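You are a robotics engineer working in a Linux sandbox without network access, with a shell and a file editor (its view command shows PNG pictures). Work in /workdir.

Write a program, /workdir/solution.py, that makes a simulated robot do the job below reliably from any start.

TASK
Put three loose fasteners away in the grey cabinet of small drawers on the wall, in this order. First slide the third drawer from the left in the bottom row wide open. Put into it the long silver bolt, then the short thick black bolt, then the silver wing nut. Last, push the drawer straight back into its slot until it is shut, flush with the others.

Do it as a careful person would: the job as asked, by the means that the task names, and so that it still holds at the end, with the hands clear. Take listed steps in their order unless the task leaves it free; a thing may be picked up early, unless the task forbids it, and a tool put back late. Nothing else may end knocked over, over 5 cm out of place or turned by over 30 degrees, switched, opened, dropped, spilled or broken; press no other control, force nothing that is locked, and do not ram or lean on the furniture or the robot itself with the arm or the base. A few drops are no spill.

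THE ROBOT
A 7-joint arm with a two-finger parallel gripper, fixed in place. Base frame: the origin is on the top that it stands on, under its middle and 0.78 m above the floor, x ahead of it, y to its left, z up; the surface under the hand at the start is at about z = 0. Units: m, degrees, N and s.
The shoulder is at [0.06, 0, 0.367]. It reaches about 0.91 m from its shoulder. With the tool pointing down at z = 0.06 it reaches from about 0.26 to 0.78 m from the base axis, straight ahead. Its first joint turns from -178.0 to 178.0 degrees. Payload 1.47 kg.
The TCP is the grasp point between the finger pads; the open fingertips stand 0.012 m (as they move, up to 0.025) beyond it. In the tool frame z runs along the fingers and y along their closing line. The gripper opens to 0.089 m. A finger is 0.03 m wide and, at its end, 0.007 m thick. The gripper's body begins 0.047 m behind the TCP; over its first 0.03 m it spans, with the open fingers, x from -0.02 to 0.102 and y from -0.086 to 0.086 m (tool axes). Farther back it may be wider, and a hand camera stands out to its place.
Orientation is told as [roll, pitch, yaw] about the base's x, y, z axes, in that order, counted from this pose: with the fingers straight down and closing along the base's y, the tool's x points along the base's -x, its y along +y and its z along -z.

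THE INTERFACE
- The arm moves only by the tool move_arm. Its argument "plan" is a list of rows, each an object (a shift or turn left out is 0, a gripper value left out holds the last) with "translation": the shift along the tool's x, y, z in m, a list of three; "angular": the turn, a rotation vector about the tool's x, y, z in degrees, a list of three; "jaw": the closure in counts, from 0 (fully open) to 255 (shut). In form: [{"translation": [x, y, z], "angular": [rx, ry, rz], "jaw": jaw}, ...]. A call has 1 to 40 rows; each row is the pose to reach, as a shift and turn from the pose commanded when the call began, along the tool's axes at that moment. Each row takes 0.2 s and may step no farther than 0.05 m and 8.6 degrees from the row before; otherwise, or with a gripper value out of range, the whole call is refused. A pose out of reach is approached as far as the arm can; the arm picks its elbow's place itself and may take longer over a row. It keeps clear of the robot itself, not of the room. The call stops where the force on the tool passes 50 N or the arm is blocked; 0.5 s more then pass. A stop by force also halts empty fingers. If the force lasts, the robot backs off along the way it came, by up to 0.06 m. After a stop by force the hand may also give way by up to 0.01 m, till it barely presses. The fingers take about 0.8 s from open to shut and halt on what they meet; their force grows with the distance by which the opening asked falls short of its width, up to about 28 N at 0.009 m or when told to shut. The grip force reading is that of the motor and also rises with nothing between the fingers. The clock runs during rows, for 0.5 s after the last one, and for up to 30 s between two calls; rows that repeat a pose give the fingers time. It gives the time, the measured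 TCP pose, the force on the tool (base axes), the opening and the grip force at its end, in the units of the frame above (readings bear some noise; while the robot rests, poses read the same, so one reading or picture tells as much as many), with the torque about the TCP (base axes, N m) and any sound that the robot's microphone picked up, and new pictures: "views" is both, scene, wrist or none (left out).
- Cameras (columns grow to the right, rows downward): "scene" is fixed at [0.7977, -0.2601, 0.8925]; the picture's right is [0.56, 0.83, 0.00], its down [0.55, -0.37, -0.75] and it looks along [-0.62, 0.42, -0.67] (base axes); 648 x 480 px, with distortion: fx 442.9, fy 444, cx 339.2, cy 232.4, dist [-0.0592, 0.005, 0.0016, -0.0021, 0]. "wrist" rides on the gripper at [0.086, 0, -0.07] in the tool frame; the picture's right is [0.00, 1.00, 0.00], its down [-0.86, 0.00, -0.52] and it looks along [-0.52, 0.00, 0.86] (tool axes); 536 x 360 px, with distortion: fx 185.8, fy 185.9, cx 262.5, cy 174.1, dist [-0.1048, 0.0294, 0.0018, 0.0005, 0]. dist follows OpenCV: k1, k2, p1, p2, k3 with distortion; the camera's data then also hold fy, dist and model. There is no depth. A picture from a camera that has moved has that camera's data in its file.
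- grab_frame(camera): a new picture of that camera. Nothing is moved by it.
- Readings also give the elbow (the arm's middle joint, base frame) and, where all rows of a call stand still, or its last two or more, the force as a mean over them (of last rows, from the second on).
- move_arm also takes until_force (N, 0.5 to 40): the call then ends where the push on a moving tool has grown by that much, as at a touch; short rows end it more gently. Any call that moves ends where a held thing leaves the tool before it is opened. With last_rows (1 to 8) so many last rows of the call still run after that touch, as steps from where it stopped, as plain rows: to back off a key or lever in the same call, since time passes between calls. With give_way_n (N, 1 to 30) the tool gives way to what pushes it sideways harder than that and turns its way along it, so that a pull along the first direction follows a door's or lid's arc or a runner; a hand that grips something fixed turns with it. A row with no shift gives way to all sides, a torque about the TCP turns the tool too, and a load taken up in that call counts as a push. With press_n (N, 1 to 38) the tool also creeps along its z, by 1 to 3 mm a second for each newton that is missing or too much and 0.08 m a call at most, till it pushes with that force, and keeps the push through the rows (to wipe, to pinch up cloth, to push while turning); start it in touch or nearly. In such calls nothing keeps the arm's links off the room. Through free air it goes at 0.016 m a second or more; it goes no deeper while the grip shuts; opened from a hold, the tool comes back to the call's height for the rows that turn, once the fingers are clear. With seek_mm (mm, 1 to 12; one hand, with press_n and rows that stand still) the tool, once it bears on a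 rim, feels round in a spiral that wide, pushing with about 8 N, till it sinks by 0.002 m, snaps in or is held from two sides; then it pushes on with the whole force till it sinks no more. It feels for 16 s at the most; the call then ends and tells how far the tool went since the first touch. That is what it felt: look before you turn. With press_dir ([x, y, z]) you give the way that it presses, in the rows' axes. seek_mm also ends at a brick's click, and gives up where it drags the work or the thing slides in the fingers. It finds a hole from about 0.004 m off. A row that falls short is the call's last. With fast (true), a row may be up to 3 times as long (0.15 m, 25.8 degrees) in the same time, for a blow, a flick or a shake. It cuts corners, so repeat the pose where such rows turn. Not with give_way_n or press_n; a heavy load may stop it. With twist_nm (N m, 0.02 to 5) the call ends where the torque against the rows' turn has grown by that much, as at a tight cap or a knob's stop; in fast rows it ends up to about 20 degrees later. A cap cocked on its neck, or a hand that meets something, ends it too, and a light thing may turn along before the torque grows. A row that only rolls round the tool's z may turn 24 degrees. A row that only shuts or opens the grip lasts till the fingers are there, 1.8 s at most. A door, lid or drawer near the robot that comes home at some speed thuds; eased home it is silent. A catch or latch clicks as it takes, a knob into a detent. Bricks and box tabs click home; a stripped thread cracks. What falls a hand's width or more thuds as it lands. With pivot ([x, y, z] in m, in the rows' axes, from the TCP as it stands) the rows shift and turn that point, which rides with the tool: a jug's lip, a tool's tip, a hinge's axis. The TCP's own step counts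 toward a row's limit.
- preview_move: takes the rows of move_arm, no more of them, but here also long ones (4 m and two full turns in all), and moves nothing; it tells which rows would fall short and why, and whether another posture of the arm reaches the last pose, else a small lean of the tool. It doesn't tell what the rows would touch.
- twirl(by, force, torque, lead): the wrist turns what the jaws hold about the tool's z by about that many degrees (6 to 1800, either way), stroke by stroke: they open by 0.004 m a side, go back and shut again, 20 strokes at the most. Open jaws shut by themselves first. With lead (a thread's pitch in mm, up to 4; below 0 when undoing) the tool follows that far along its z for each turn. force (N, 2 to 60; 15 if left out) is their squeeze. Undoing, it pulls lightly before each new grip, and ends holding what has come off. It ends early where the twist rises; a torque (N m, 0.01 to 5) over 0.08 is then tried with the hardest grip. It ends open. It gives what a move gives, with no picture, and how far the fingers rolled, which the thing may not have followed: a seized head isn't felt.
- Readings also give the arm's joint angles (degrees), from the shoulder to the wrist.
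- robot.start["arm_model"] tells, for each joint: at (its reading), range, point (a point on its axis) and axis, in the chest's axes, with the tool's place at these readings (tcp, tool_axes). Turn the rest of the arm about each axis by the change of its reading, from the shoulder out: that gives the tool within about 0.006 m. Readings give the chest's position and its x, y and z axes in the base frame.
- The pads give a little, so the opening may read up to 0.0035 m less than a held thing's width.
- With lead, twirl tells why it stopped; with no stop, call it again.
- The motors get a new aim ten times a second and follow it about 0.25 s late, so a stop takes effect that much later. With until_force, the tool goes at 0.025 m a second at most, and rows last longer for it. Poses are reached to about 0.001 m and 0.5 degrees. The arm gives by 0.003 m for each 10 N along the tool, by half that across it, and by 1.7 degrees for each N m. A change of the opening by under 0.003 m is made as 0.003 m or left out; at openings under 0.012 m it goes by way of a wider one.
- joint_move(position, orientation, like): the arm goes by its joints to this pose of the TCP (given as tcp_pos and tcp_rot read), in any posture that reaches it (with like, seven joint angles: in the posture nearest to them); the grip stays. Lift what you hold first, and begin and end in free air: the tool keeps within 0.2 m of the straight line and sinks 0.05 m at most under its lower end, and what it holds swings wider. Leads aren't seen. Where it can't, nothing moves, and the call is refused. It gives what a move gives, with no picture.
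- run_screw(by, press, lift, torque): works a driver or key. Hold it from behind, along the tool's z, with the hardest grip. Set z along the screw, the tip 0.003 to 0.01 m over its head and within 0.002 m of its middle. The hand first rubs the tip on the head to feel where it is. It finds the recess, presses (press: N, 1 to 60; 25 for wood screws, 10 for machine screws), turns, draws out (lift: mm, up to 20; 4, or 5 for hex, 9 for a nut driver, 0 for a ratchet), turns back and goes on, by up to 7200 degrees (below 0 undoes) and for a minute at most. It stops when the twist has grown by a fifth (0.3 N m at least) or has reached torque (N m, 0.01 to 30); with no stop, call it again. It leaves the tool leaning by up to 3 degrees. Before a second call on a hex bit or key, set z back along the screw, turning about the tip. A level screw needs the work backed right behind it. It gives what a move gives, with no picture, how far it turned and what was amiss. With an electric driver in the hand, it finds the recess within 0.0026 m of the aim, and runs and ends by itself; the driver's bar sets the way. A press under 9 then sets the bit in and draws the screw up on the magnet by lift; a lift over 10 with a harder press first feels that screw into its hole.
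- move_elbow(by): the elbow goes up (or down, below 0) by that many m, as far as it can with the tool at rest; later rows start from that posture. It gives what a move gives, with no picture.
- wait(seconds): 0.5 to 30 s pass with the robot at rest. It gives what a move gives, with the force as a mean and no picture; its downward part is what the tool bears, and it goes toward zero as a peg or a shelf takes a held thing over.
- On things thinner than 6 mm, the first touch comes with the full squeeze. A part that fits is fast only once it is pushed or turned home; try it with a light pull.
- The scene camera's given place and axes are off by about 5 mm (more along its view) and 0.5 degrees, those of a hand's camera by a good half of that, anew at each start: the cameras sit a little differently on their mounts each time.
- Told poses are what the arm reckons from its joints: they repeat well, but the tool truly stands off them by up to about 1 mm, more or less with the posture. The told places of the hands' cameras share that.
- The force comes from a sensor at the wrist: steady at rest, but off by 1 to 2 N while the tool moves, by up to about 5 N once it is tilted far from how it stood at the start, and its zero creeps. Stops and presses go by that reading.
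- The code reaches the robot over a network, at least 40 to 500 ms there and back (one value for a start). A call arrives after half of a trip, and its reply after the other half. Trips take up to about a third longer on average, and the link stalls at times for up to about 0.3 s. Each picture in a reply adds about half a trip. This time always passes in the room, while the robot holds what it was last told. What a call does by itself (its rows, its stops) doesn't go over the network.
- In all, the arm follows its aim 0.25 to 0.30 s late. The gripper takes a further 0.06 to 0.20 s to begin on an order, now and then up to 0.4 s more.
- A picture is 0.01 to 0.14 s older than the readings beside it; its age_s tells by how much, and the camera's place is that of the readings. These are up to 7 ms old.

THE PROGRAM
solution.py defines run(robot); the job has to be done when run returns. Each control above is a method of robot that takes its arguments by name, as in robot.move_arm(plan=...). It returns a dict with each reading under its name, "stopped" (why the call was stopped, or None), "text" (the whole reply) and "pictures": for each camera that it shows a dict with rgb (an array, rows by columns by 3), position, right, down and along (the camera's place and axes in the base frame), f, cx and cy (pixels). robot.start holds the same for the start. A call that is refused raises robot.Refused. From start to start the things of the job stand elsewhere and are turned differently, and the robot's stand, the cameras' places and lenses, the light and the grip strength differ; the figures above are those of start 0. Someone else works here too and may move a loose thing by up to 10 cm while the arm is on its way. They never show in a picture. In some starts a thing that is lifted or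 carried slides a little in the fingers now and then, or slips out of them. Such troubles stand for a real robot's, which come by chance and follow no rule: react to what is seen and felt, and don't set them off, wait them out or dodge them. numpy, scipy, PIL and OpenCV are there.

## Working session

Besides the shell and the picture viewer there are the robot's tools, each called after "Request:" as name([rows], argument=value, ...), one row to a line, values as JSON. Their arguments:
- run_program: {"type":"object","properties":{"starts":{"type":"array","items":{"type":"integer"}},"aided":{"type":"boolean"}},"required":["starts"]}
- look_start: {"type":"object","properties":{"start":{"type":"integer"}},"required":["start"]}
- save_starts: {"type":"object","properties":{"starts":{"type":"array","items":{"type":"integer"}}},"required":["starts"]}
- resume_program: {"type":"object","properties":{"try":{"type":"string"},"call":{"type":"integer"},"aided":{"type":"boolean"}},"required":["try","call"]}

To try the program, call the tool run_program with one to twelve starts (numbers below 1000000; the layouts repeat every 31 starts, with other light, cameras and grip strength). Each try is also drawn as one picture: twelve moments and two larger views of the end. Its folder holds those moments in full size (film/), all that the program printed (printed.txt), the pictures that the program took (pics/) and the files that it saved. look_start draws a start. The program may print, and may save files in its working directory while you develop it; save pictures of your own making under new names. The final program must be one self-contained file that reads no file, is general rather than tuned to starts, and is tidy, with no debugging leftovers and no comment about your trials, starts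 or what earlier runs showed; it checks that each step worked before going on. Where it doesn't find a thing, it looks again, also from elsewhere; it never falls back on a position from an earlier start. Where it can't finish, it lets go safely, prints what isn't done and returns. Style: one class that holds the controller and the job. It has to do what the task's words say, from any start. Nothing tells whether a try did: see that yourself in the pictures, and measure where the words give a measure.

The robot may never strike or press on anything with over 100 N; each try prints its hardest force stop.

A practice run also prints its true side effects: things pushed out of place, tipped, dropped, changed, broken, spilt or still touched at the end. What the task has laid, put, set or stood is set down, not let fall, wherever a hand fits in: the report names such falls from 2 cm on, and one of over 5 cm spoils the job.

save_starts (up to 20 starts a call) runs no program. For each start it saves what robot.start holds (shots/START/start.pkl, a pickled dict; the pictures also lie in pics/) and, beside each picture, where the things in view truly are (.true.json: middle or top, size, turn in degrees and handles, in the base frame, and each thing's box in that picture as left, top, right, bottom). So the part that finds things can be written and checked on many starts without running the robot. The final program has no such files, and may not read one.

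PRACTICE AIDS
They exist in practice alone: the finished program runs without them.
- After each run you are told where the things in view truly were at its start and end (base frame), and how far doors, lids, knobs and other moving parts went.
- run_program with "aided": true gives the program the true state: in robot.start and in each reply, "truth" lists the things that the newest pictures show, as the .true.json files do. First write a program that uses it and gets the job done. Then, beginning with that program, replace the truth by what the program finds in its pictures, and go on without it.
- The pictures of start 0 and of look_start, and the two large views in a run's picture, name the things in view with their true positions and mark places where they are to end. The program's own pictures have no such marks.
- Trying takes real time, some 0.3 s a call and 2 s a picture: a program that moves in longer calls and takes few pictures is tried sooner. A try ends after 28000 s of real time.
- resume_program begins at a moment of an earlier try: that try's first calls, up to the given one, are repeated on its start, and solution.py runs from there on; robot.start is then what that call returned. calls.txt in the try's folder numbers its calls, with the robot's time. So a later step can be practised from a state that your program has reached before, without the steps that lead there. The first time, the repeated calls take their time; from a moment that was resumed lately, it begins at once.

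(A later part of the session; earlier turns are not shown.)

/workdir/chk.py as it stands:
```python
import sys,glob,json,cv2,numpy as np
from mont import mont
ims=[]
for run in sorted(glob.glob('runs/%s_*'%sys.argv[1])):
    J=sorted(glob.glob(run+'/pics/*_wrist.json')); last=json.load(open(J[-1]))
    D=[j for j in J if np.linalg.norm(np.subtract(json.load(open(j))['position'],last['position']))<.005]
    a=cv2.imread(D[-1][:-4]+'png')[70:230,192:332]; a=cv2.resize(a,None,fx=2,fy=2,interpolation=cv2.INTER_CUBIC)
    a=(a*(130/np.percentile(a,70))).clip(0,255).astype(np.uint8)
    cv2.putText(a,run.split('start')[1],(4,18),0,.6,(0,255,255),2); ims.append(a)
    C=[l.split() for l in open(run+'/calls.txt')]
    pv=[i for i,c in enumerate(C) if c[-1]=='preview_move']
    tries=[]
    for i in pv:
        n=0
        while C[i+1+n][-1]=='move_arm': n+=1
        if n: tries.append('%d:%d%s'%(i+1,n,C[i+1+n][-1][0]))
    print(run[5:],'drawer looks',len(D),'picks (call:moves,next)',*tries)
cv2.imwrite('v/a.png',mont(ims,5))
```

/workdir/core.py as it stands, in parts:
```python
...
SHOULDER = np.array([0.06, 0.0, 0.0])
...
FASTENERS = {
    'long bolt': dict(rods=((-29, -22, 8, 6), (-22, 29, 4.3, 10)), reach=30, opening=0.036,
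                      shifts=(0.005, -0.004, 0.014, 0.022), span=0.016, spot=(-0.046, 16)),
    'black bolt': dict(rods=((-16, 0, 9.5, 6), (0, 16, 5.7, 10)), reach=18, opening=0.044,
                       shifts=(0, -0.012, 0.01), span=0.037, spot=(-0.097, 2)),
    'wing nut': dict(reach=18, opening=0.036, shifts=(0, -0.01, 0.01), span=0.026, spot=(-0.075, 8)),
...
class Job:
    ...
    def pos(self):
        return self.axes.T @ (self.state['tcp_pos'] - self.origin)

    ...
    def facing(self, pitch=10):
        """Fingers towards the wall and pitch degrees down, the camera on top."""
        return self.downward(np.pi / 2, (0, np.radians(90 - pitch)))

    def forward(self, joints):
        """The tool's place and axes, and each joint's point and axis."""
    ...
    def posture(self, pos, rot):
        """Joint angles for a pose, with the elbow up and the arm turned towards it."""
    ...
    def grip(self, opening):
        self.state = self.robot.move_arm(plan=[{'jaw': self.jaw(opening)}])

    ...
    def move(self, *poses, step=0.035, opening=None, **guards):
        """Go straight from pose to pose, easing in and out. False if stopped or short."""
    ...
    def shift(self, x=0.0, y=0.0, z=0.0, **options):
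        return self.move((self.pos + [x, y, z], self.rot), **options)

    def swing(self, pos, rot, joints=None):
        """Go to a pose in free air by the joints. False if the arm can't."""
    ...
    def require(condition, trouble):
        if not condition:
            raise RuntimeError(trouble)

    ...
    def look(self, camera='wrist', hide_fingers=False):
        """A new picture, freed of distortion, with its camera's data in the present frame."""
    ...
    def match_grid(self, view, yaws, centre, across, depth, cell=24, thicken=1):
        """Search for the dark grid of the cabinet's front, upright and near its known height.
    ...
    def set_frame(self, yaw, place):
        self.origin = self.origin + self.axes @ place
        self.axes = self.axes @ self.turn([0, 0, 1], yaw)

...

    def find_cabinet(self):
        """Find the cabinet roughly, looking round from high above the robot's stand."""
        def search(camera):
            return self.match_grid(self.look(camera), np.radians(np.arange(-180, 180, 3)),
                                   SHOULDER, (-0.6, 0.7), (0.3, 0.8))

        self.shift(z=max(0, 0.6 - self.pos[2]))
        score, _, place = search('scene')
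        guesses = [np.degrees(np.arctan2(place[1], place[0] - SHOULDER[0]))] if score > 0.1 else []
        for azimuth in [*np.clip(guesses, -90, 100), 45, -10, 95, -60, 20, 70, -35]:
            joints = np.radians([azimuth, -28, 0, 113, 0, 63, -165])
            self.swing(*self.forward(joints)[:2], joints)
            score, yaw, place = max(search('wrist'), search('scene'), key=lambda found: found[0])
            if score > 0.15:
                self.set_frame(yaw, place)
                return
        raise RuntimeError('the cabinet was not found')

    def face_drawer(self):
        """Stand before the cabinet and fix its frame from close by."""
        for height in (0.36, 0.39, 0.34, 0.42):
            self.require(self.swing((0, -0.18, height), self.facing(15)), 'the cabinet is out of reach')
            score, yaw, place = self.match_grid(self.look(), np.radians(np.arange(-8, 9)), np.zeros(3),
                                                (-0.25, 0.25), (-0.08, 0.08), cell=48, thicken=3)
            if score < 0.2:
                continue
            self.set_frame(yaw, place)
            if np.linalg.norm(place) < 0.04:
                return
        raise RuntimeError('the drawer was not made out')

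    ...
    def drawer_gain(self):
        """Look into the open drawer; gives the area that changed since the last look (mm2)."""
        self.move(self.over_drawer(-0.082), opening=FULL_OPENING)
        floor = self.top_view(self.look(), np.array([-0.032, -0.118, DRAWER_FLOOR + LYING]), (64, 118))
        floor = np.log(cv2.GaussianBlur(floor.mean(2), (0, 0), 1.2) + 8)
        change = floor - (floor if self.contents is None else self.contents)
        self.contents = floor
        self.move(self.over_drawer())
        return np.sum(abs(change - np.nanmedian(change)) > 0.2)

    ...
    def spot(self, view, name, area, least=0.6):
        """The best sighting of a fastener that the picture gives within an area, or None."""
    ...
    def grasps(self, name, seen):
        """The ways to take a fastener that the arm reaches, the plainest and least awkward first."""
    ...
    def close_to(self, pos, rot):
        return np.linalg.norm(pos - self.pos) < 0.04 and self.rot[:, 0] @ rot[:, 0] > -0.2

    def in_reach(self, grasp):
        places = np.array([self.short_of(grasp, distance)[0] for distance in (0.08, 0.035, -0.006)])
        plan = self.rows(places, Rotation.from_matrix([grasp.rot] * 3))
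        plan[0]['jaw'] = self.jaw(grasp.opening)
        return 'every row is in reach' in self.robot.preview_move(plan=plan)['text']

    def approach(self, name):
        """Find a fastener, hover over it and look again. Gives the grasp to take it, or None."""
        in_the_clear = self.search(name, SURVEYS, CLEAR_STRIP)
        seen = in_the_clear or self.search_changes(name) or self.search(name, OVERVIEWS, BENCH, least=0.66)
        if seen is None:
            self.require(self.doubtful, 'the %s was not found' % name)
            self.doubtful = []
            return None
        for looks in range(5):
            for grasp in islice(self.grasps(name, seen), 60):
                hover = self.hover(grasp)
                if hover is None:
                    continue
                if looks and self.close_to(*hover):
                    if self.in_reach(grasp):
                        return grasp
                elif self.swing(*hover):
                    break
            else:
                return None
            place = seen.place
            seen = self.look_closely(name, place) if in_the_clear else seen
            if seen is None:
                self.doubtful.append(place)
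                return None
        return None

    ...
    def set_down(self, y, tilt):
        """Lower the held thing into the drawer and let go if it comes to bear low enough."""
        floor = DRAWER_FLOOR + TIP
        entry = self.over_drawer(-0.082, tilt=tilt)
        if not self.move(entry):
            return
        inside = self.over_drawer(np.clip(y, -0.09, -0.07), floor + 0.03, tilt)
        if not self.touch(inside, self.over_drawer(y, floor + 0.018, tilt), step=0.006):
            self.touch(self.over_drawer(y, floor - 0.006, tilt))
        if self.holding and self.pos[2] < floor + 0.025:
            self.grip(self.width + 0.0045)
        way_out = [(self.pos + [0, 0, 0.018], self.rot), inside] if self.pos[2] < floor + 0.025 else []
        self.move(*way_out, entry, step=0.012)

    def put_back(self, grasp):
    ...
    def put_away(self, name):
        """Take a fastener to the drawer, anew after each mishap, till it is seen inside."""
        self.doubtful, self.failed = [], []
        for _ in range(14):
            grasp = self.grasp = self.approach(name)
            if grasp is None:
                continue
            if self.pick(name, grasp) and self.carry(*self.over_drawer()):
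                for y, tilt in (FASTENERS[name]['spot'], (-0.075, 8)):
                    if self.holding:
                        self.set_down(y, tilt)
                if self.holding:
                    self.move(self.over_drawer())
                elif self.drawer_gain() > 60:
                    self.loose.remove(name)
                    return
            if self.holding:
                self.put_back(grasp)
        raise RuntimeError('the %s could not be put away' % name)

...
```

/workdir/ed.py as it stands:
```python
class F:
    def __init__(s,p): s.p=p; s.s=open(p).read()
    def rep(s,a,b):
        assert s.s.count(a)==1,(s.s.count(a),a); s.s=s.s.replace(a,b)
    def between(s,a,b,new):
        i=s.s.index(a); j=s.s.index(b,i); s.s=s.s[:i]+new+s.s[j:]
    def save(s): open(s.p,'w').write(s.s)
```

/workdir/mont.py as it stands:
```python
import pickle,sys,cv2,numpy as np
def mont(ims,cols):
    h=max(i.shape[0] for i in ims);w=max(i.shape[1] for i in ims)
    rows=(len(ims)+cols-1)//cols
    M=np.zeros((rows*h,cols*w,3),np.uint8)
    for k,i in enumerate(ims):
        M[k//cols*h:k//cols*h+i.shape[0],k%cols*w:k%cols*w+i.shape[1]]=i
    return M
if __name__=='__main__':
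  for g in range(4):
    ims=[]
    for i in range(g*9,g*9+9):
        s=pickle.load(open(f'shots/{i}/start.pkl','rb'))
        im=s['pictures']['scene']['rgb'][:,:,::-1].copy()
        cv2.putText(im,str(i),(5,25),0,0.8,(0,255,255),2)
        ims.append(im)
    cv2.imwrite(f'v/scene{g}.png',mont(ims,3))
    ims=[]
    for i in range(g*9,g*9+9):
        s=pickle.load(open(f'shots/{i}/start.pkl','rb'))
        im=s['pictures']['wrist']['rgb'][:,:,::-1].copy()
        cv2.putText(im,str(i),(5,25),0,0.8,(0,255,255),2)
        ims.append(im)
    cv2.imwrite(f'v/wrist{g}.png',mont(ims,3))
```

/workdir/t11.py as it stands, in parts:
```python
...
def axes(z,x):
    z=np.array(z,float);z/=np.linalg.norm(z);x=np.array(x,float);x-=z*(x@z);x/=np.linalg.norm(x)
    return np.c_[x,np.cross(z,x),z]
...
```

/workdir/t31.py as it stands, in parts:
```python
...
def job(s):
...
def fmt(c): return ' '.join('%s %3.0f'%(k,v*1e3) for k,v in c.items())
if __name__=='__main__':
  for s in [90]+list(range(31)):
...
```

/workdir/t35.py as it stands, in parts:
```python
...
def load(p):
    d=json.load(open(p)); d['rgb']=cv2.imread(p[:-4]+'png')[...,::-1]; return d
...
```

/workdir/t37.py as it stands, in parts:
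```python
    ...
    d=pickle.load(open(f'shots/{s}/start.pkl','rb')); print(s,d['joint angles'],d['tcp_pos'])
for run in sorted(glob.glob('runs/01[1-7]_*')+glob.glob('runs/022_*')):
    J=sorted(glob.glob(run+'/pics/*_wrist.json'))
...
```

```bash
cd /workdir && python3 - <<'EOF'
s=open('core.py').read()
a=s.index("    def find_cabinet(self):")
b=s.index("        for height in (0.36, 0.39, 0.34, 0.42):")
new='''    def turn_aloft(self, azimuth):
        """Turn about the stand with the arm folded high, clear of the cabinet and the wall."""
        joints = np.radians([np.clip(np.degrees(azimuth), -90, 100), -28, 0, 113, 0, 63, -165])
        return self.swing(*self.forward(joints)[:2], joints)

    def find_cabinet(self):
        """Look round till the cabinet is made out, then turn towards it and see it again."""
        def search(*cameras):
            return max((self.match_grid(self.look(camera), np.radians(np.arange(-180, 180, 3)),
                                        SHOULDER, (-0.6, 0.7), (0.3, 0.8)) for camera in cameras),
                       key=lambda found: found[0])

        self.shift(z=max(0, 0.6 - self.pos[2]))
        score, _, guess = search('scene')
        for elsewhere in np.radians([45, -10, 95, 20, -60, -35, 70, 0]):
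            if score > 0.1 and self.turn_aloft(np.arctan2(guess[1], guess[0] - SHOULDER[0])):
                score, yaw, place = search('wrist', 'scene')
                if score > 0.15 and np.linalg.norm(place - guess) < 0.25:
                    self.set_frame(yaw, place)
                    return
            self.turn_aloft(elsewhere)
            score, _, guess = search('wrist', 'scene')
        raise RuntimeError('the cabinet was not found')

    def face_drawer(self):
        """Turn aside so as to come down clear of the cabinet, and fix its frame from close by."""
        joints = self.posture(np.array([0, -0.18, 0.36]), self.facing(15))
        self.require(joints is not None and self.turn_aloft(joints[0] - 0.17), 'the cabinet is out of reach')
'''
open('core.py','w').write(s[:a]+new+s[b:])
EOF
cp core.py core_v6.py && cp core.py solution.py && python3 -c "import solution" && diff core_v5.py core.py; awk 'length>112' core.py
sed -i 's/    J=sorted(glob.glob(run+.\/pics\/\*_wrist.json.)); last/    if "Stopped" in open(run+"\/printed.txt").read(): print(run,open(run+"\/printed.txt").read())\n&/' chk.py; python3 chk.py 022
```

```text
293a294,298
>     def turn_aloft(self, azimuth):
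>         """Turn about the stand with the arm folded high, clear of the cabinet and the wall."""
>         joints = np.radians([np.clip(np.degrees(azimuth), -90, 100), -28, 0, 113, 0, 63, -165])
>         return self.swing(*self.forward(joints)[:2], joints)
> 
295,298c300,304
<         """Find the cabinet roughly, looking round from high above the robot's stand."""
<         def search(camera):
<             return self.match_grid(self.look(camera), np.radians(np.arange(-180, 180, 3)),
<                                    SHOULDER, (-0.6, 0.7), (0.3, 0.8))
---
>         """Look round till the cabinet is made out, then turn towards it and see it again."""
>         def search(*cameras):
>             return max((self.match_grid(self.look(camera), np.radians(np.arange(-180, 180, 3)),
>                                         SHOULDER, (-0.6, 0.7), (0.3, 0.8)) for camera in cameras),
>                        key=lambda found: found[0])
301,309c307,315
<         score, _, place = search('scene')
<         guesses = [np.degrees(np.arctan2(place[1], place[0] - SHOULDER[0]))] if score > 0.1 else []
<         for azimuth in [*np.clip(guesses, -90, 100), 45, -10, 95, -60, 20, 70, -35]:
<             joints = np.radians([azimuth, -28, 0, 113, 0, 63, -165])
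<             self.swing(*self.forward(joints)[:2], joints)
<             score, yaw, place = max(search('wrist'), search('scene'), key=lambda found: found[0])
<             if score > 0.15:
<                 self.set_frame(yaw, place)
<                 return
---
>         score, _, guess = search('scene')
>         for elsewhere in np.radians([45, -10, 95, 20, -60, -35, 70, 0]):
>             if score > 0.1 and self.turn_aloft(np.arctan2(guess[1], guess[0] - SHOULDER[0])):
>                 score, yaw, place = search('wrist', 'scene')
>                 if score > 0.15 and np.linalg.norm(place - guess) < 0.25:
>                     self.set_frame(yaw, place)
>                     return
>             self.turn_aloft(elsewhere)
>             score, _, guess = search('wrist', 'scene')
313c319,321
<         """Stand before the cabinet and fix its frame from close by."""
---
>         """Turn aside so as to come down clear of the cabinet, and fix its frame from close by."""
>         joints = self.posture(np.array([0, -0.18, 0.36]), self.facing(15))
>         self.require(joints is not None and self.turn_aloft(joints[0] - 0.17), 'the cabinet is out of reach')
022_start109 drawer looks 4 picks (call:moves,next) 37:13g 58:13g 79:13g
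022_start80 drawer looks 4 picks (call:moves,next) 57:13g 80:13g 101:13g
022_start86 drawer looks 4 picks (call:moves,next) 34:13g 55:13g 76:13g
022_start87 drawer looks 4 picks (call:moves,next) 34:13g 55:13g 76:8j 89:13g
022_start88 drawer looks 4 picks (call:moves,next) 37:13g 58:13g 79:8j 92:13g
022_start89 drawer looks 4 picks (call:moves,next) 34:13g 55:13g 76:12g
runs/022_start90 Stopped: the cabinet is out of reach. Not done: open the drawer, put away the long bolt, put away the black bolt, put away the wing nut, shut the drawer.

022_start90 drawer looks 1 picks (call:moves,next)
022_start91 drawer looks 4 picks (call:moves,next) 34:13g 55:13g 76:13g
022_start92 drawer looks 4 picks (call:moves,next) 37:13g 58:13g 79:13g
022_start97 drawer looks 4 picks (call:moves,next) 34:13g 55:13g 76:13g
```

View /workdir/v/a.png

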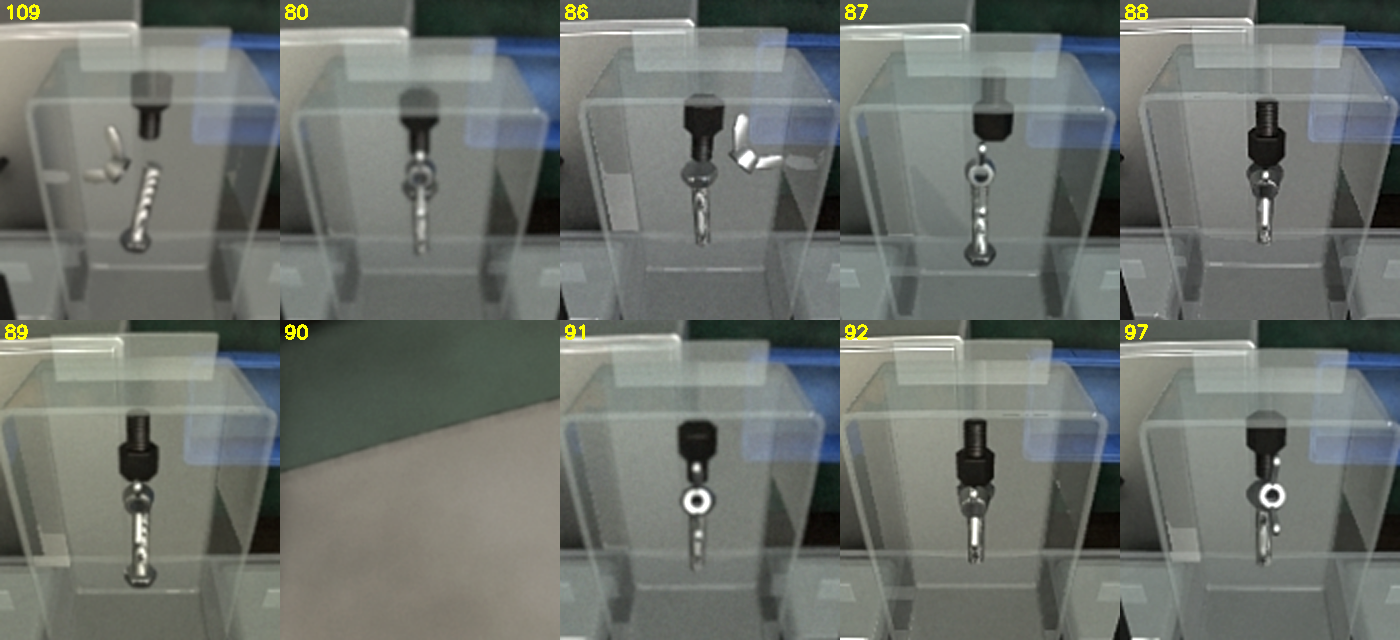

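```bash
cd /workdir && cat > chk2.py <<'EOF'
import sys,glob,json,cv2,numpy as np
from mont import mont
A=[];B=[]
for run in sys.argv[1:]:
    run='runs/'+run
    J=sorted(glob.glob(run+'/pics/*_wrist.json')); last=json.load(open(J[-1]))
    D=[j for j in J if np.linalg.norm(np.subtract(json.load(open(j))['position'],last['position']))<.005]
    for L,d in ((A,D[-2]),(B,D[-1])):
        a=cv2.imread(d[:-4]+'png')[100:210,232:292]; a=cv2.resize(a,None,fx=4,fy=4,interpolation=cv2.INTER_CUBIC)
        a=(a*(130/np.percentile(a,70))).clip(0,255).astype(np.uint8)
        cv2.putText(a,run.split('start')[1]+(' before' if L is A else ' after'),(4,18),0,.6,(0,255,255),2); L.append(a)
cv2.imwrite('v/b.png',mont([x for p in zip(A,B) for x in p],6))
EOF
python3 chk2.py 022_start88 022_start89 022_start92
for s in 80 87 88; do echo $s; awk '{printf "%s:%s%s ", $1, int($2), substr($4,1,1)}' runs/022_start$s/calls.txt; echo; done
```

```text
80
1:1m 2:2g 3:13j 4:13g 5:18g 6:25j 7:25g 8:28m 9:31m 10:33m 11:35m 12:37m 13:39m 14:43m 15:46m 16:48m 17:50m 18:55j 19:58m 20:58g 21:61m 22:62m 23:63j 24:64g 25:66j 26:66g 27:69j 28:69g 29:71m 30:72j 31:72g 32:77j 33:77g 34:83j 35:83g 36:84p 37:84p 38:85p 39:85p 40:89j 41:89g 42:94j 43:95g 44:97p 45:97p 46:97p 47:98p 48:102j 49:102g 50:104m 51:106j 52:107g 53:113j 54:113g 55:115p 56:115p 57:115p 58:117m 59:122m 60:125m 61:127m 62:128m 63:131m 64:136m 65:138m 66:143m 67:146m 68:147m 69:150m 70:152m 71:152g 72:155m 73:156m 74:158j 75:158g 76:162j 77:162g 78:166j 79:166g 80:168p 81:170m 82:176m 83:179m 84:181m 85:182m 86:185m 87:189m 88:191m 89:196m 90:199m 91:200m 92:203m 93:205m 94:205g 95:208m 96:209m 97:211j 98:211g 99:215j 100:215g 101:216p 102:219m 103:223m 104:227m 105:228m 106:230m 107:232m 108:236m 109:238m 110:242m 111:244m 112:246m 113:249m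 114:251m 115:251g 116:253m 117:259j 118:261m 119:266m 120:269m 121:271m 
87
1:1m 2:1g 3:13j 4:13g 5:18g 6:25j 7:26g 8:29m 9:32m 10:34m 11:35m 12:38m 13:40m 14:44m 15:47m 16:49m 17:51m 18:57j 19:59m 20:60g 21:62m 22:63m 23:65j 24:65g 25:68j 26:68g 27:70j 28:71g 29:72m 30:73j 31:73g 32:78j 33:78g 34:80p 35:83m 36:88m 37:91m 38:92m 39:94m 40:96m 41:100m 42:103m 43:107m 44:110m 45:111m 46:115m 47:116m 48:117g 49:119m 50:120m 51:122j 52:123g 53:127j 54:127g 55:130p 56:131m 57:136m 58:140m 59:141m 60:143m 61:146m 62:149m 63:152m 64:156m 65:159m 66:160m 67:163m 68:165m 69:165g 70:168m 71:169m 72:172j 73:172g 74:176j 75:176g 76:177p 77:179m 78:184m 79:187m 80:189m 81:191m 82:192m 83:195m 84:196m 85:199j 86:200g 87:203j 88:204g 89:204p 90:206m 91:211m 92:214m 93:216m 94:217m 95:220m 96:224m 97:226m 98:230m 99:233m 100:234m 101:237m 102:239m 103:240g 104:242m 105:248j 106:250m 107:255m 108:257m 109:260m 
88
1:1m 2:2g 3:13j 4:13g 5:18g 6:25j 7:26g 8:29m 9:31m 10:33m 11:35m 12:37m 13:40m 14:42m 15:43m 16:46m 17:50m 18:54m 19:55m 20:57m 21:63j 22:66m 23:66g 24:69m 25:70m 26:72j 27:72g 28:75j 29:76g 30:77j 31:78g 32:80m 33:81j 34:81g 35:86j 36:86g 37:88p 38:90m 39:95m 40:98m 41:100m 42:102m 43:104m 44:107m 45:110m 46:115m 47:118m 48:119m 49:122m 50:124m 51:125g 52:128m 53:129m 54:131j 55:131g 56:136j 57:137g 58:139p 59:141m 60:146m 61:149m 62:151m 63:153m 64:155m 65:159m 66:161m 67:166m 68:169m 69:170m 70:173m 71:175m 72:176g 73:178m 74:179m 75:181j 76:181g 77:185j 78:185g 79:186p 80:188m 81:193m 82:196m 83:198m 84:200m 85:201m 86:204m 87:205m 88:208j 89:208g 90:211j 91:211g 92:212p 93:214m 94:219m 95:222m 96:224m 97:226m 98:228m 99:232m 100:235m 101:239m 102:241m 103:242m 104:245m 105:247m 106:247g 107:250m 108:256j 109:258m 110:263m 111:266m 112:268m 
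```

View /workdir/v/b.png

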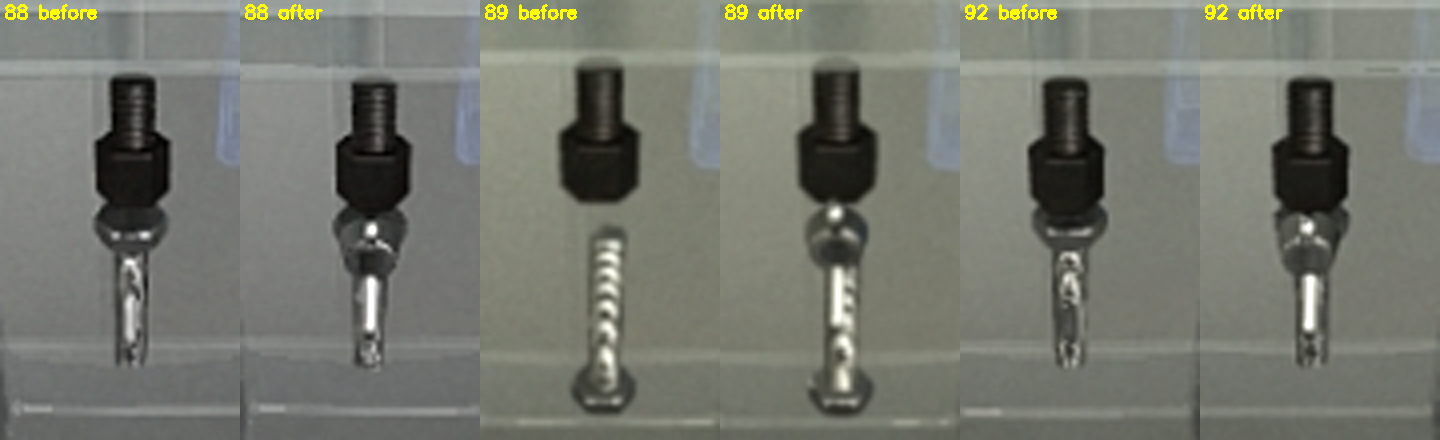

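```bash
cd /workdir && cat > t38.py <<'EOF'
from t31 import *
import glob,sys
from mont import mont
def load(p):
    d=json.load(open(p)); d['rgb']=cv2.imread(p[:-4]+'png')[...,::-1]; return d
def viewof(j,p,**k):
    pic=load(p); j.robot.grab_frame=lambda camera:{'pictures':{camera:pic}}; return j.look(**k)
def gains(run):
    s=int(run.split('start')[1])%31; j=job(s); j.move=lambda *a,**k:True
    J=sorted(glob.glob(run+'/pics/*_wrist.json'))
    cam=lambda p:j.axes.T@(np.array(json.load(open(p))['position'])-j.origin)
    D=[p for p in J if np.linalg.norm(cam(p)-[0,-.182,.401])<.012]
    G=[]
    for p in D:
        viewof(j,p); G.append(int(j.drawer_gain()))
    return G
if __name__=='__main__':
    for run in sorted(glob.glob('runs/01[1-7]_*')+glob.glob('runs/022_*')): print(run[5:],gains(run)[1:],end='; ')
    ims=[]
    for run,ns in (('022_start80',(31,33,35,41,43,49,52,54)),('022_start87',(73,75,86,88)),('022_start88',(76,78,89,91))):
        j=job(int(run.split('start')[1])%31)
        for n in ns:
            p='runs/%s/pics/%03d_wrist.json'%(run,n)
            v=viewof(j,p,hide_fingers=True); name='long bolt' if '80' in run else 'wing nut'
            j.loose=list(core.FASTENERS) if '80' in run else [name]
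            s=j.spot(v,name,core.CLEAR_STRIP)
            print('\n',run,n,'cam',v['place'],s and (round(s.score,2),s.place,round(np.degrees(s.heading))),end='')
            a=cv2.imread(p[:-4]+'png')[:240,90:440]; cv2.putText(a,run[9:]+':%d'%n,(4,18),0,.6,(0,255,255),2); ims.append(a)
    cv2.imwrite('v/a.png',mont(ims,4))
EOF
python3 t38.py
```

```text
011_start18 [278, 646, 673]; 011_start21 [324, 760, 353]; 011_start25 [476]; 011_start30 [376, 741, 452]; 012_start10 [397, 619, 487]; 012_start11 [440, 603, 335]; 012_start12 [339, 806, 344]; 012_start2 [406, 635, 573]; 012_start25 [495, 626, 441]; 012_start4 [443, 703, 623]; 012_start5 [537, 643, 402]; 012_start7 [466, 665, 243]; 012_start8 [277, 606, 443]; 012_start9 [429, 738, 482]; 013_start13 []; 013_start14 []; 013_start15 []; 014_start16 [432, 367, 590]; 014_start17 [431, 402, 478]; 014_start18 [305, 611, 628]; 014_start19 [378, 662, 333]; 014_start23 [396, 823, 456]; 014_start24 [321, 599, 556]; 014_start25 [365, 545, 337]; 014_start30 [305, 699, 313]; 015_start26 []; 015_start28 [721, 719]; 015_start29 [316, 776, 568]; 015_start31 []; 015_start32 [349, 658]; 015_start33 []; 016_start26 [382]; 016_start3 []; 016_start33 []; 016_start6 []; 017_start62 [379, 690, 361]; 017_start63 [321, 600, 290]; 017_start65 [321, 589, 478]; 017_start68 [469, 690, 680]; 017_start75 [177, 646, 215]; 017_start76 [381, 803, 440]; 017_start77 [388, 685, 509]; 017_start82 [455, 612, 351]; 017_start83 [373, 858, 437]; 017_start84 [508, 564, 359]; 022_start109 [438, 394, 117]; 022_start80 [282, 599, 302]; 022_start86 [325, 665, 751]; 022_start87 [480, 531, 388]; 022_start88 [313, 808, 367]; 022_start89 [473, 665, 508]; 022_start90 []; 022_start91 [355, 713, 614]; 022_start92 [306, 841, 346]; 022_start97 [244, 683, 394]; Traceback (most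 recent call last):
  File "/workdir/t38.py", line 24, in <module>
    v=viewof(j,p,hide_fingers=True); name='long bolt' if '80' in run else 'wing nut'
  File "/workdir/t38.py", line 7, in viewof
    pic=load(p); j.robot.grab_frame=lambda camera:{'pictures':{camera:pic}}; return j.look(**k)
  File "/workdir/t38.py", line 5, in load
    d=json.load(open(p)); d['rgb']=cv2.imread(p[:-4]+'png')[...,::-1]; return d
                ~~~~^^^
FileNotFoundError: [Errno 2] No such file or directory: 'runs/022_start80/pics/031_wrist.json'
```

View /workdir/v/a.png

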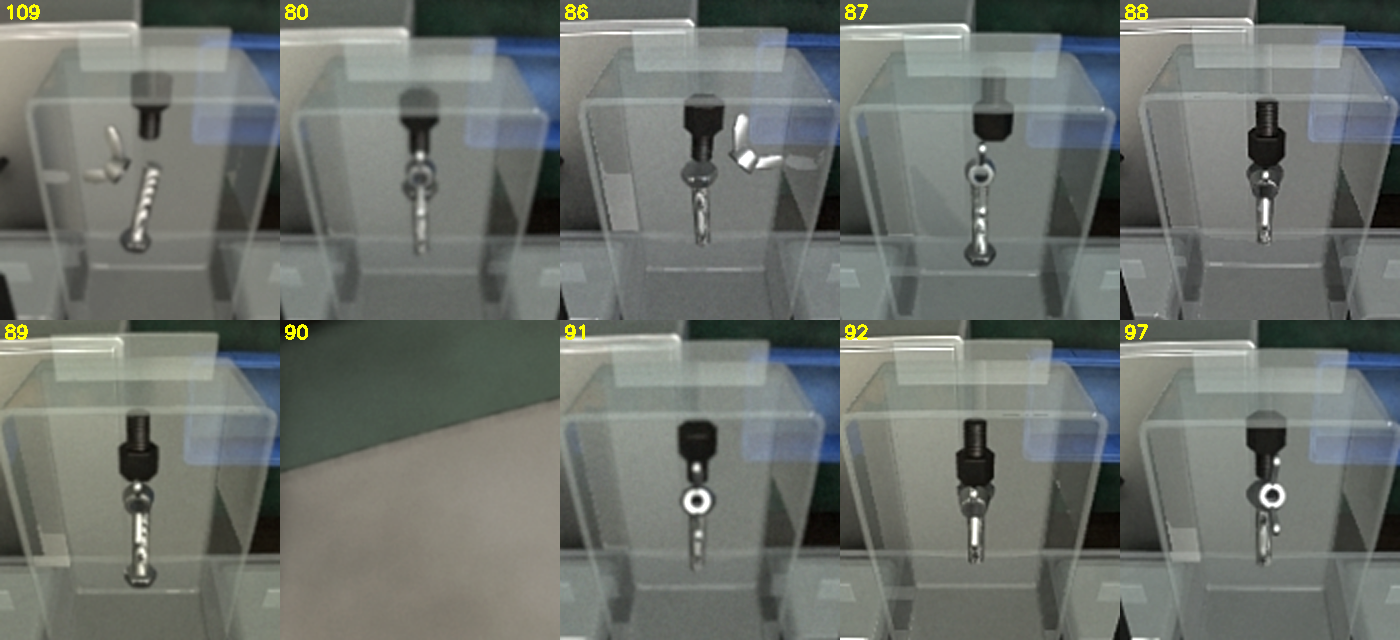

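```bash
cd /workdir && ls runs/022_start80/pics | grep png | tr '\n' ' '; echo; ls runs/022_start87/pics | grep png | tr '\n' ' '; echo; ls runs/022_start88/pics | grep png | tr '\n' ' '; echo; cat > t39.py <<'EOF'
from t38 import *
def floors(run):
    s=int(run.split('start')[1])%31; j=job(s); j.move=lambda *a,**k:True
    J=sorted(glob.glob(run+'/pics/*_wrist.json'))
    cam=lambda p:j.axes.T@(np.array(json.load(open(p))['position'])-j.origin)
    F=[]
    for p in J:
        if np.linalg.norm(cam(p)-[0,-.182,.401])<.012: viewof(j,p); j.drawer_gain(); F.append(j.contents)
    return F
rows=[];null=[];ims=[]
for run in sorted(glob.glob('runs/01[1-7]_*')+glob.glob('runs/022_*')):
    F=floors(run)
    if len(F)!=4: continue
    for k in range(3):
        c=F[k+1]-F[k]; c=abs(c-np.nanmedian(c))
        rows.append([np.sum(c>t) for t in (.08,.1,.12,.15,.2)])
        if k==0: n=c[:20]
        elif k==1: n=c[70:]
        else: continue
        null.append([np.sum(n>t) for t in (.08,.1,.12,.15,.2)])
    if any(s in run for s in ('109','start75','start97','start80')):
        ims+=[cv2.resize((abs(F[k+1]-F[k]-np.nanmedian(F[k+1]-F[k]))*600).clip(0,255).astype(np.uint8),None,fx=2,fy=2)[...,None].repeat(3,2) for k in range(3)]
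rows,null=np.array(rows),np.array(null)
print('true, lowest',np.sort(rows,0)[:4]); print('null pct',np.percentile(null,[50,75,90,95,100],axis=0))
cv2.imwrite('v/b.png',mont(ims,12))
EOF
python3 t39.py
```

```text
000_scene.png 000_wrist.png 002_scene.png 005_wrist.png 006_scene.png 009_wrist.png 027_wrist.png 032_wrist.png 035_wrist.png 037_wrist.png 041_wrist.png 044_wrist.png 047_wrist.png 054_wrist.png 057_wrist.png 064_wrist.png 067_wrist.png 070_wrist.png 091_wrist.png 096_wrist.png 098_wrist.png 101_wrist.png 119_wrist.png 124_wrist.png 126_wrist.png 144_wrist.png 
000_scene.png 000_wrist.png 002_scene.png 005_wrist.png 006_scene.png 009_wrist.png 027_wrist.png 032_wrist.png 035_wrist.png 037_wrist.png 041_wrist.png 043_wrist.png 064_wrist.png 069_wrist.png 071_wrist.png 090_wrist.png 095_wrist.png 097_wrist.png 111_wrist.png 113_wrist.png 131_wrist.png 
000_scene.png 000_wrist.png 002_scene.png 005_wrist.png 006_scene.png 009_wrist.png 031_wrist.png 036_wrist.png 039_wrist.png 041_wrist.png 045_wrist.png 047_wrist.png 068_wrist.png 073_wrist.png 075_wrist.png 094_wrist.png 099_wrist.png 101_wrist.png 114_wrist.png 117_wrist.png 134_wrist.png 
true, lowest [[524 438 306 185 117]
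 [600 471 357 301 177]
 [620 508 433 306 215]
 [641 516 451 359 243]]
null pct [[ 97.5   54.    22.5    3.     0.  ]
 [204.5  159.5  128.5   91.75  70.5 ]
 [285.8  216.7  181.7  144.7   98.  ]
 [309.55 249.95 208.9  156.95 120.6 ]
 [341.   270.   223.   187.   153.  ]]
```

View /workdir/v/b.png

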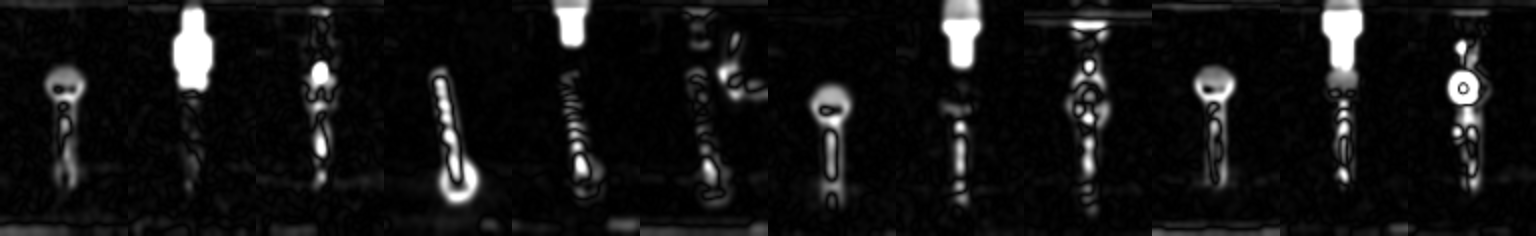

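```bash
cd /workdir && sed -i "s/(31,33,35,41,43,49,52,54)/(41,44,47,54,57,64,67,70)/; s/(73,75,86,88)/(95,97,111,113)/; s/(76,78,89,91)/(99,101,114,117)/; /print(run\[5:\],gains/d" t38.py && python3 t38.py; python3 - <<'EOF'
from t31 import *
j=job(18); print('\nshoulder',j.shoulder,'plate',(core.PLATE-j.origin)@j.axes)
for o in j.things:
    if 'drawer' not in o['name']: print(o['name'],j.axes.T@(np.array(o['centre'])-j.origin))
EOF
```

```text
 022_start80 41 cam [ 0.081 -0.58   0.319] (np.float64(0.83), array([-0.167, -0.612,  0.   ]), 195)
 022_start80 44 cam [-0.208 -0.694  0.217] (np.float64(0.92), array([-0.162, -0.613,  0.   ]), 195)
 022_start80 47 cam [-0.058 -0.611  0.215] (np.float64(0.87), array([-0.168, -0.613,  0.   ]), 195)
 022_start80 54 cam [-0.21  -0.696  0.216] (np.float64(0.92), array([-0.162, -0.613,  0.   ]), 195)
 022_start80 57 cam [-0.06  -0.612  0.214] (np.float64(0.87), array([-0.168, -0.613,  0.   ]), 195)
 022_start80 64 cam [-0.21  -0.696  0.216] (np.float64(0.92), array([-0.162, -0.613,  0.   ]), 195)
 022_start80 67 cam [ 0.081 -0.582  0.319] (np.float64(0.83), array([-0.167, -0.612,  0.   ]), 195)
 022_start80 70 cam [-0.064 -0.611  0.215] (np.float64(0.86), array([-0.168, -0.613,  0.   ]), 195)
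 022_start87 95 cam [ 0.083 -0.58   0.319] (np.float64(0.91), array([ 0.22 , -0.569,  0.   ]), -3)
 022_start87 97 cam [ 0.306 -0.572  0.219] (np.float64(0.88), array([ 0.221, -0.568,  0.   ]), 0)
 022_start87 111 cam [ 0.084 -0.581  0.319] (np.float64(0.9), array([ 0.181, -0.525,  0.   ]), 9)
 022_start87 113 cam [ 0.097 -0.54   0.219] (np.float64(0.88), array([ 0.181, -0.524,  0.   ]), 9)
 022_start88 99 cam [ 0.08  -0.581  0.318] (np.float64(0.71), array([ 0.292, -0.46 ,  0.   ]), 135)
 022_start88 101 cam [ 0.35  -0.524  0.219] (np.float64(0.8), array([ 0.298, -0.459,  0.   ]), 132)
 022_start88 114 cam [ 0.08  -0.581  0.318] (np.float64(0.73), array([ 0.209, -0.475,  0.   ]), 114)
 022_start88 117 cam [ 0.244 -0.554  0.218] (np.float64(0.79), array([ 0.213, -0.475,  0.   ]), 114)
shoulder [-0.276 -0.446  0.   ] plate [[-0.318 -0.679  0.1  ]
 [-0.124 -0.485  0.1  ]
 [-0.364 -0.244  0.1  ]
 [-0.559 -0.439  0.1  ]]
bolt [-0.164 -0.613  0.009]
black bolt [ 0.165 -0.596  0.008]
wing nut [ 0.209 -0.552  0.01 ]
drill lever [-0.322 -0.203  0.263]
drill switch [-0.368 -0.199  0.192]
```

View /workdir/v/a.png

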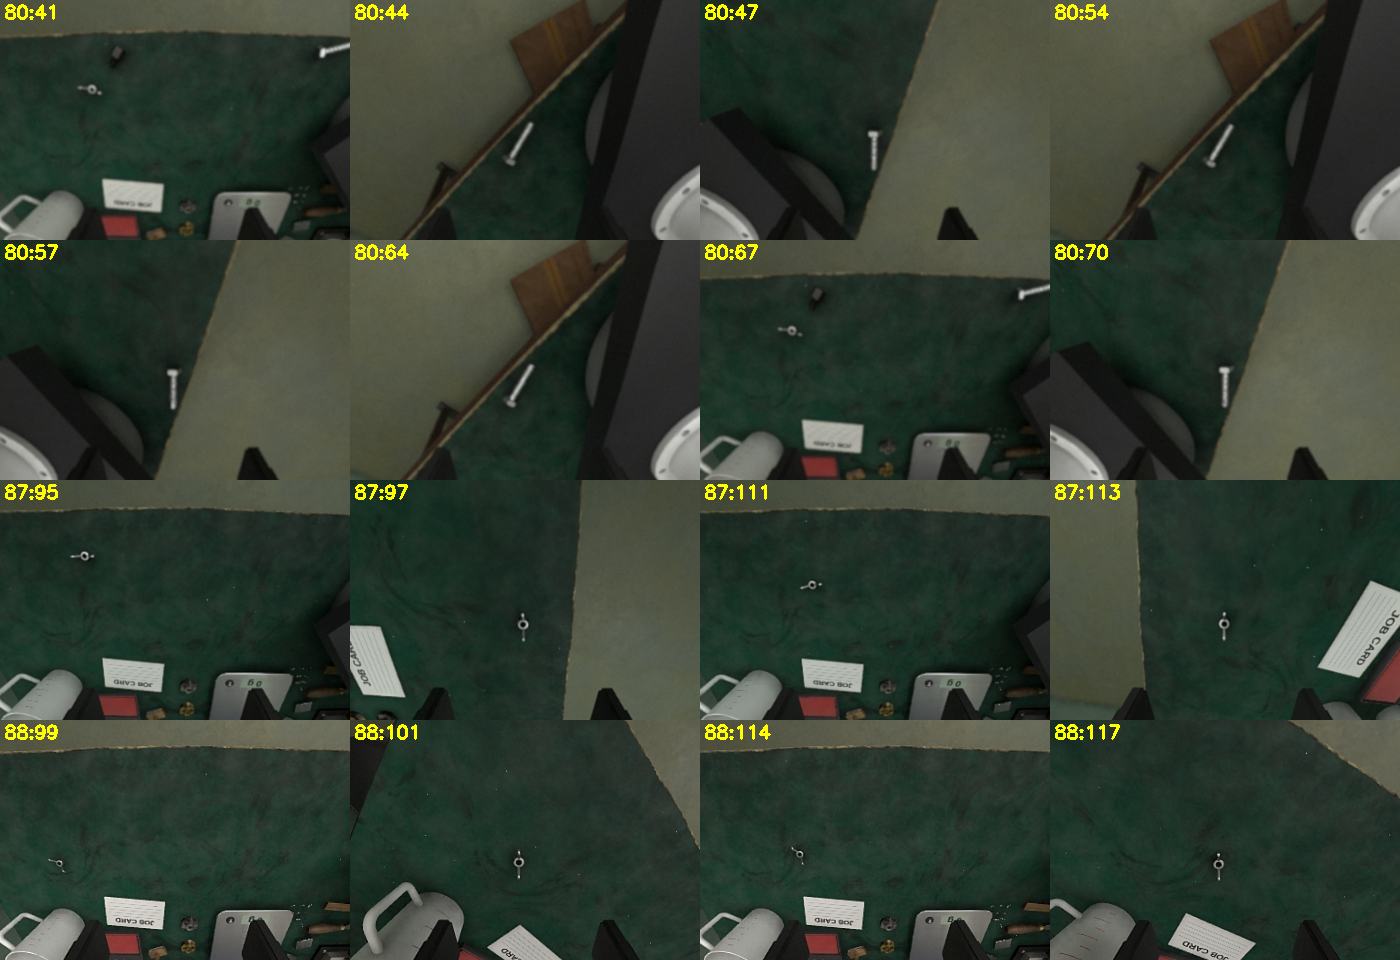

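```bash
cd /workdir && python3 - <<'EOF'
from ed import F
f=F('core.py')
f.rep('''        for looks in range(5):
            for grasp in islice(self.grasps(name, seen), 60):
                hover = self.hover(grasp)
                if hover is None:
                    continue
                if looks and self.close_to(*hover):
''','''        for looks in range(5):
            for grasp, hover in self.choices(name, seen, nearest_first=looks > 1):
                if looks and self.close_to(*hover):
''')
f.rep('''    def in_reach(self, grasp):
''','''    def choices(self, name, seen, nearest_first):
        """The best grasps, each with its hover pose; those under the hand may be put first."""
        pairs = ((grasp, self.hover(grasp)) for grasp in islice(self.grasps(name, seen), 60))
        pairs = (pair for pair in pairs if pair[1])
        return sorted(pairs, key=lambda pair: not self.close_to(*pair[1])) if nearest_first else pairs

    def in_reach(self, grasp):
''')
f.rep("return np.sum(abs(change - np.nanmedian(change)) > 0.2)","return np.sum(abs(change - np.nanmedian(change)) > 0.15)")
f.rep('''        """Lower the held thing into the drawer and let go if it comes to bear low enough."""''',
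      '''        """Lower the held thing into the drawer. True if it came to bear low enough and was let go."""''')
f.rep('''        if not self.move(entry):
            return
''','''        if not self.move(entry):
            return False
''')
f.rep('''        if self.holding and self.pos[2] < floor + 0.025:
            self.grip(self.width + 0.0045)
        way_out = [(self.pos + [0, 0, 0.018], self.rot), inside] if self.pos[2] < floor + 0.025 else []
        self.move(*way_out, entry, step=0.012)
''','''        low = self.pos[2] < floor + 0.025
        laid = low and self.holding
        if laid:
            self.grip(self.width + 0.0045)
        way_out = [(self.pos + [0, 0, 0.018], self.rot), inside] if low else []
        self.move(*way_out, entry, step=0.012)
        return laid
''')
f.rep('''                for y, tilt in (FASTENERS[name]['spot'], (-0.075, 8)):
                    if self.holding:
                        self.set_down(y, tilt)
''','''                laid = False
                for y, tilt in (FASTENERS[name]['spot'], (-0.075, 8)):
                    if self.holding:
                        laid = self.set_down(y, tilt)
''')
f.rep("elif self.drawer_gain() > 60:","elif self.drawer_gain() > (60 if laid else 250):")
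f.save()
EOF
cp core.py core_v6.py && cp core.py solution.py && python3 -c "import solution" && awk 'length>112' core.py; python3 -m pyflakes core.py 2>/dev/null; sed -n '/def close_to/,/def descend/p;/def set_down/,/# -.* the job/p' core.py
```

```text
    def close_to(self, pos, rot):
        return np.linalg.norm(pos - self.pos) < 0.04 and self.rot[:, 0] @ rot[:, 0] > -0.2

    def choices(self, name, seen, nearest_first):
        """The best grasps, each with its hover pose; those under the hand may be put first."""
        pairs = ((grasp, self.hover(grasp)) for grasp in islice(self.grasps(name, seen), 60))
        pairs = (pair for pair in pairs if pair[1])
        return sorted(pairs, key=lambda pair: not self.close_to(*pair[1])) if nearest_first else pairs

    def in_reach(self, grasp):
        places = np.array([self.short_of(grasp, distance)[0] for distance in (0.08, 0.035, -0.006)])
        plan = self.rows(places, Rotation.from_matrix([grasp.rot] * 3))
        plan[0]['jaw'] = self.jaw(grasp.opening)
        return 'every row is in reach' in self.robot.preview_move(plan=plan)['text']

    def approach(self, name):
        """Find a fastener, hover over it and look again. Gives the grasp to take it, or None."""
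        in_the_clear = self.search(name, SURVEYS, CLEAR_STRIP)
        seen = in_the_clear or self.search_changes(name) or self.search(name, OVERVIEWS, BENCH, least=0.66)
        if seen is None:
            self.require(self.doubtful, 'the %s was not found' % name)
            self.doubtful = []
            return None
        for looks in range(5):
            for grasp, hover in self.choices(name, seen, nearest_first=looks > 1):
                if looks and self.close_to(*hover):
                    if self.in_reach(grasp):
                        return grasp
                elif self.swing(*hover):
                    break
            else:
                return None
            place = seen.place
            seen = self.look_closely(name, place) if in_the_clear else seen
            if seen is None:
                self.doubtful.append(place)
                return None
        return None

    def descend(self, grasp, opening=None):
    def set_down(self, y, tilt):
        """Lower the held thing into the drawer. True if it came to bear low enough and was let go."""
        floor = DRAWER_FLOOR + TIP
        entry = self.over_drawer(-0.082, tilt=tilt)
        if not self.move(entry):
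            return False
        inside = self.over_drawer(np.clip(y, -0.09, -0.07), floor + 0.03, tilt)
        if not self.touch(inside, self.over_drawer(y, floor + 0.018, tilt), step=0.006):
            self.touch(self.over_drawer(y, floor - 0.006, tilt))
        low = self.pos[2] < floor + 0.025
        laid = low and self.holding
        if laid:
            self.grip(self.width + 0.0045)
        way_out = [(self.pos + [0, 0, 0.018], self.rot), inside] if low else []
        self.move(*way_out, entry, step=0.012)
        return laid

    def put_back(self, grasp):
        """Lay the held thing down again where it was taken."""
        self.carry(*self.hover(grasp))
        self.descend(grasp)
        self.grip(self.width + 0.012)
        self.lift(grasp)

    def put_away(self, name):
        """Take a fastener to the drawer, anew after each mishap, till it is seen inside."""
        self.doubtful, self.failed = [], []
        for _ in range(14):
            grasp = self.grasp = self.approach(name)
            if grasp is None:
                continue
            if self.pick(name, grasp) and self.carry(*self.over_drawer()):
                laid = False
                for y, tilt in (FASTENERS[name]['spot'], (-0.075, 8)):
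                    if self.holding:
                        laid = self.set_down(y, tilt)
                if self.holding:
                    self.move(self.over_drawer())
                elif self.drawer_gain() > (60 if laid else 250):
                    self.loose.remove(name)
                    return
            if self.holding:
                self.put_back(grasp)
        raise RuntimeError('the %s could not be put away' % name)

    # ---------------------------------------------------------------- the job
```

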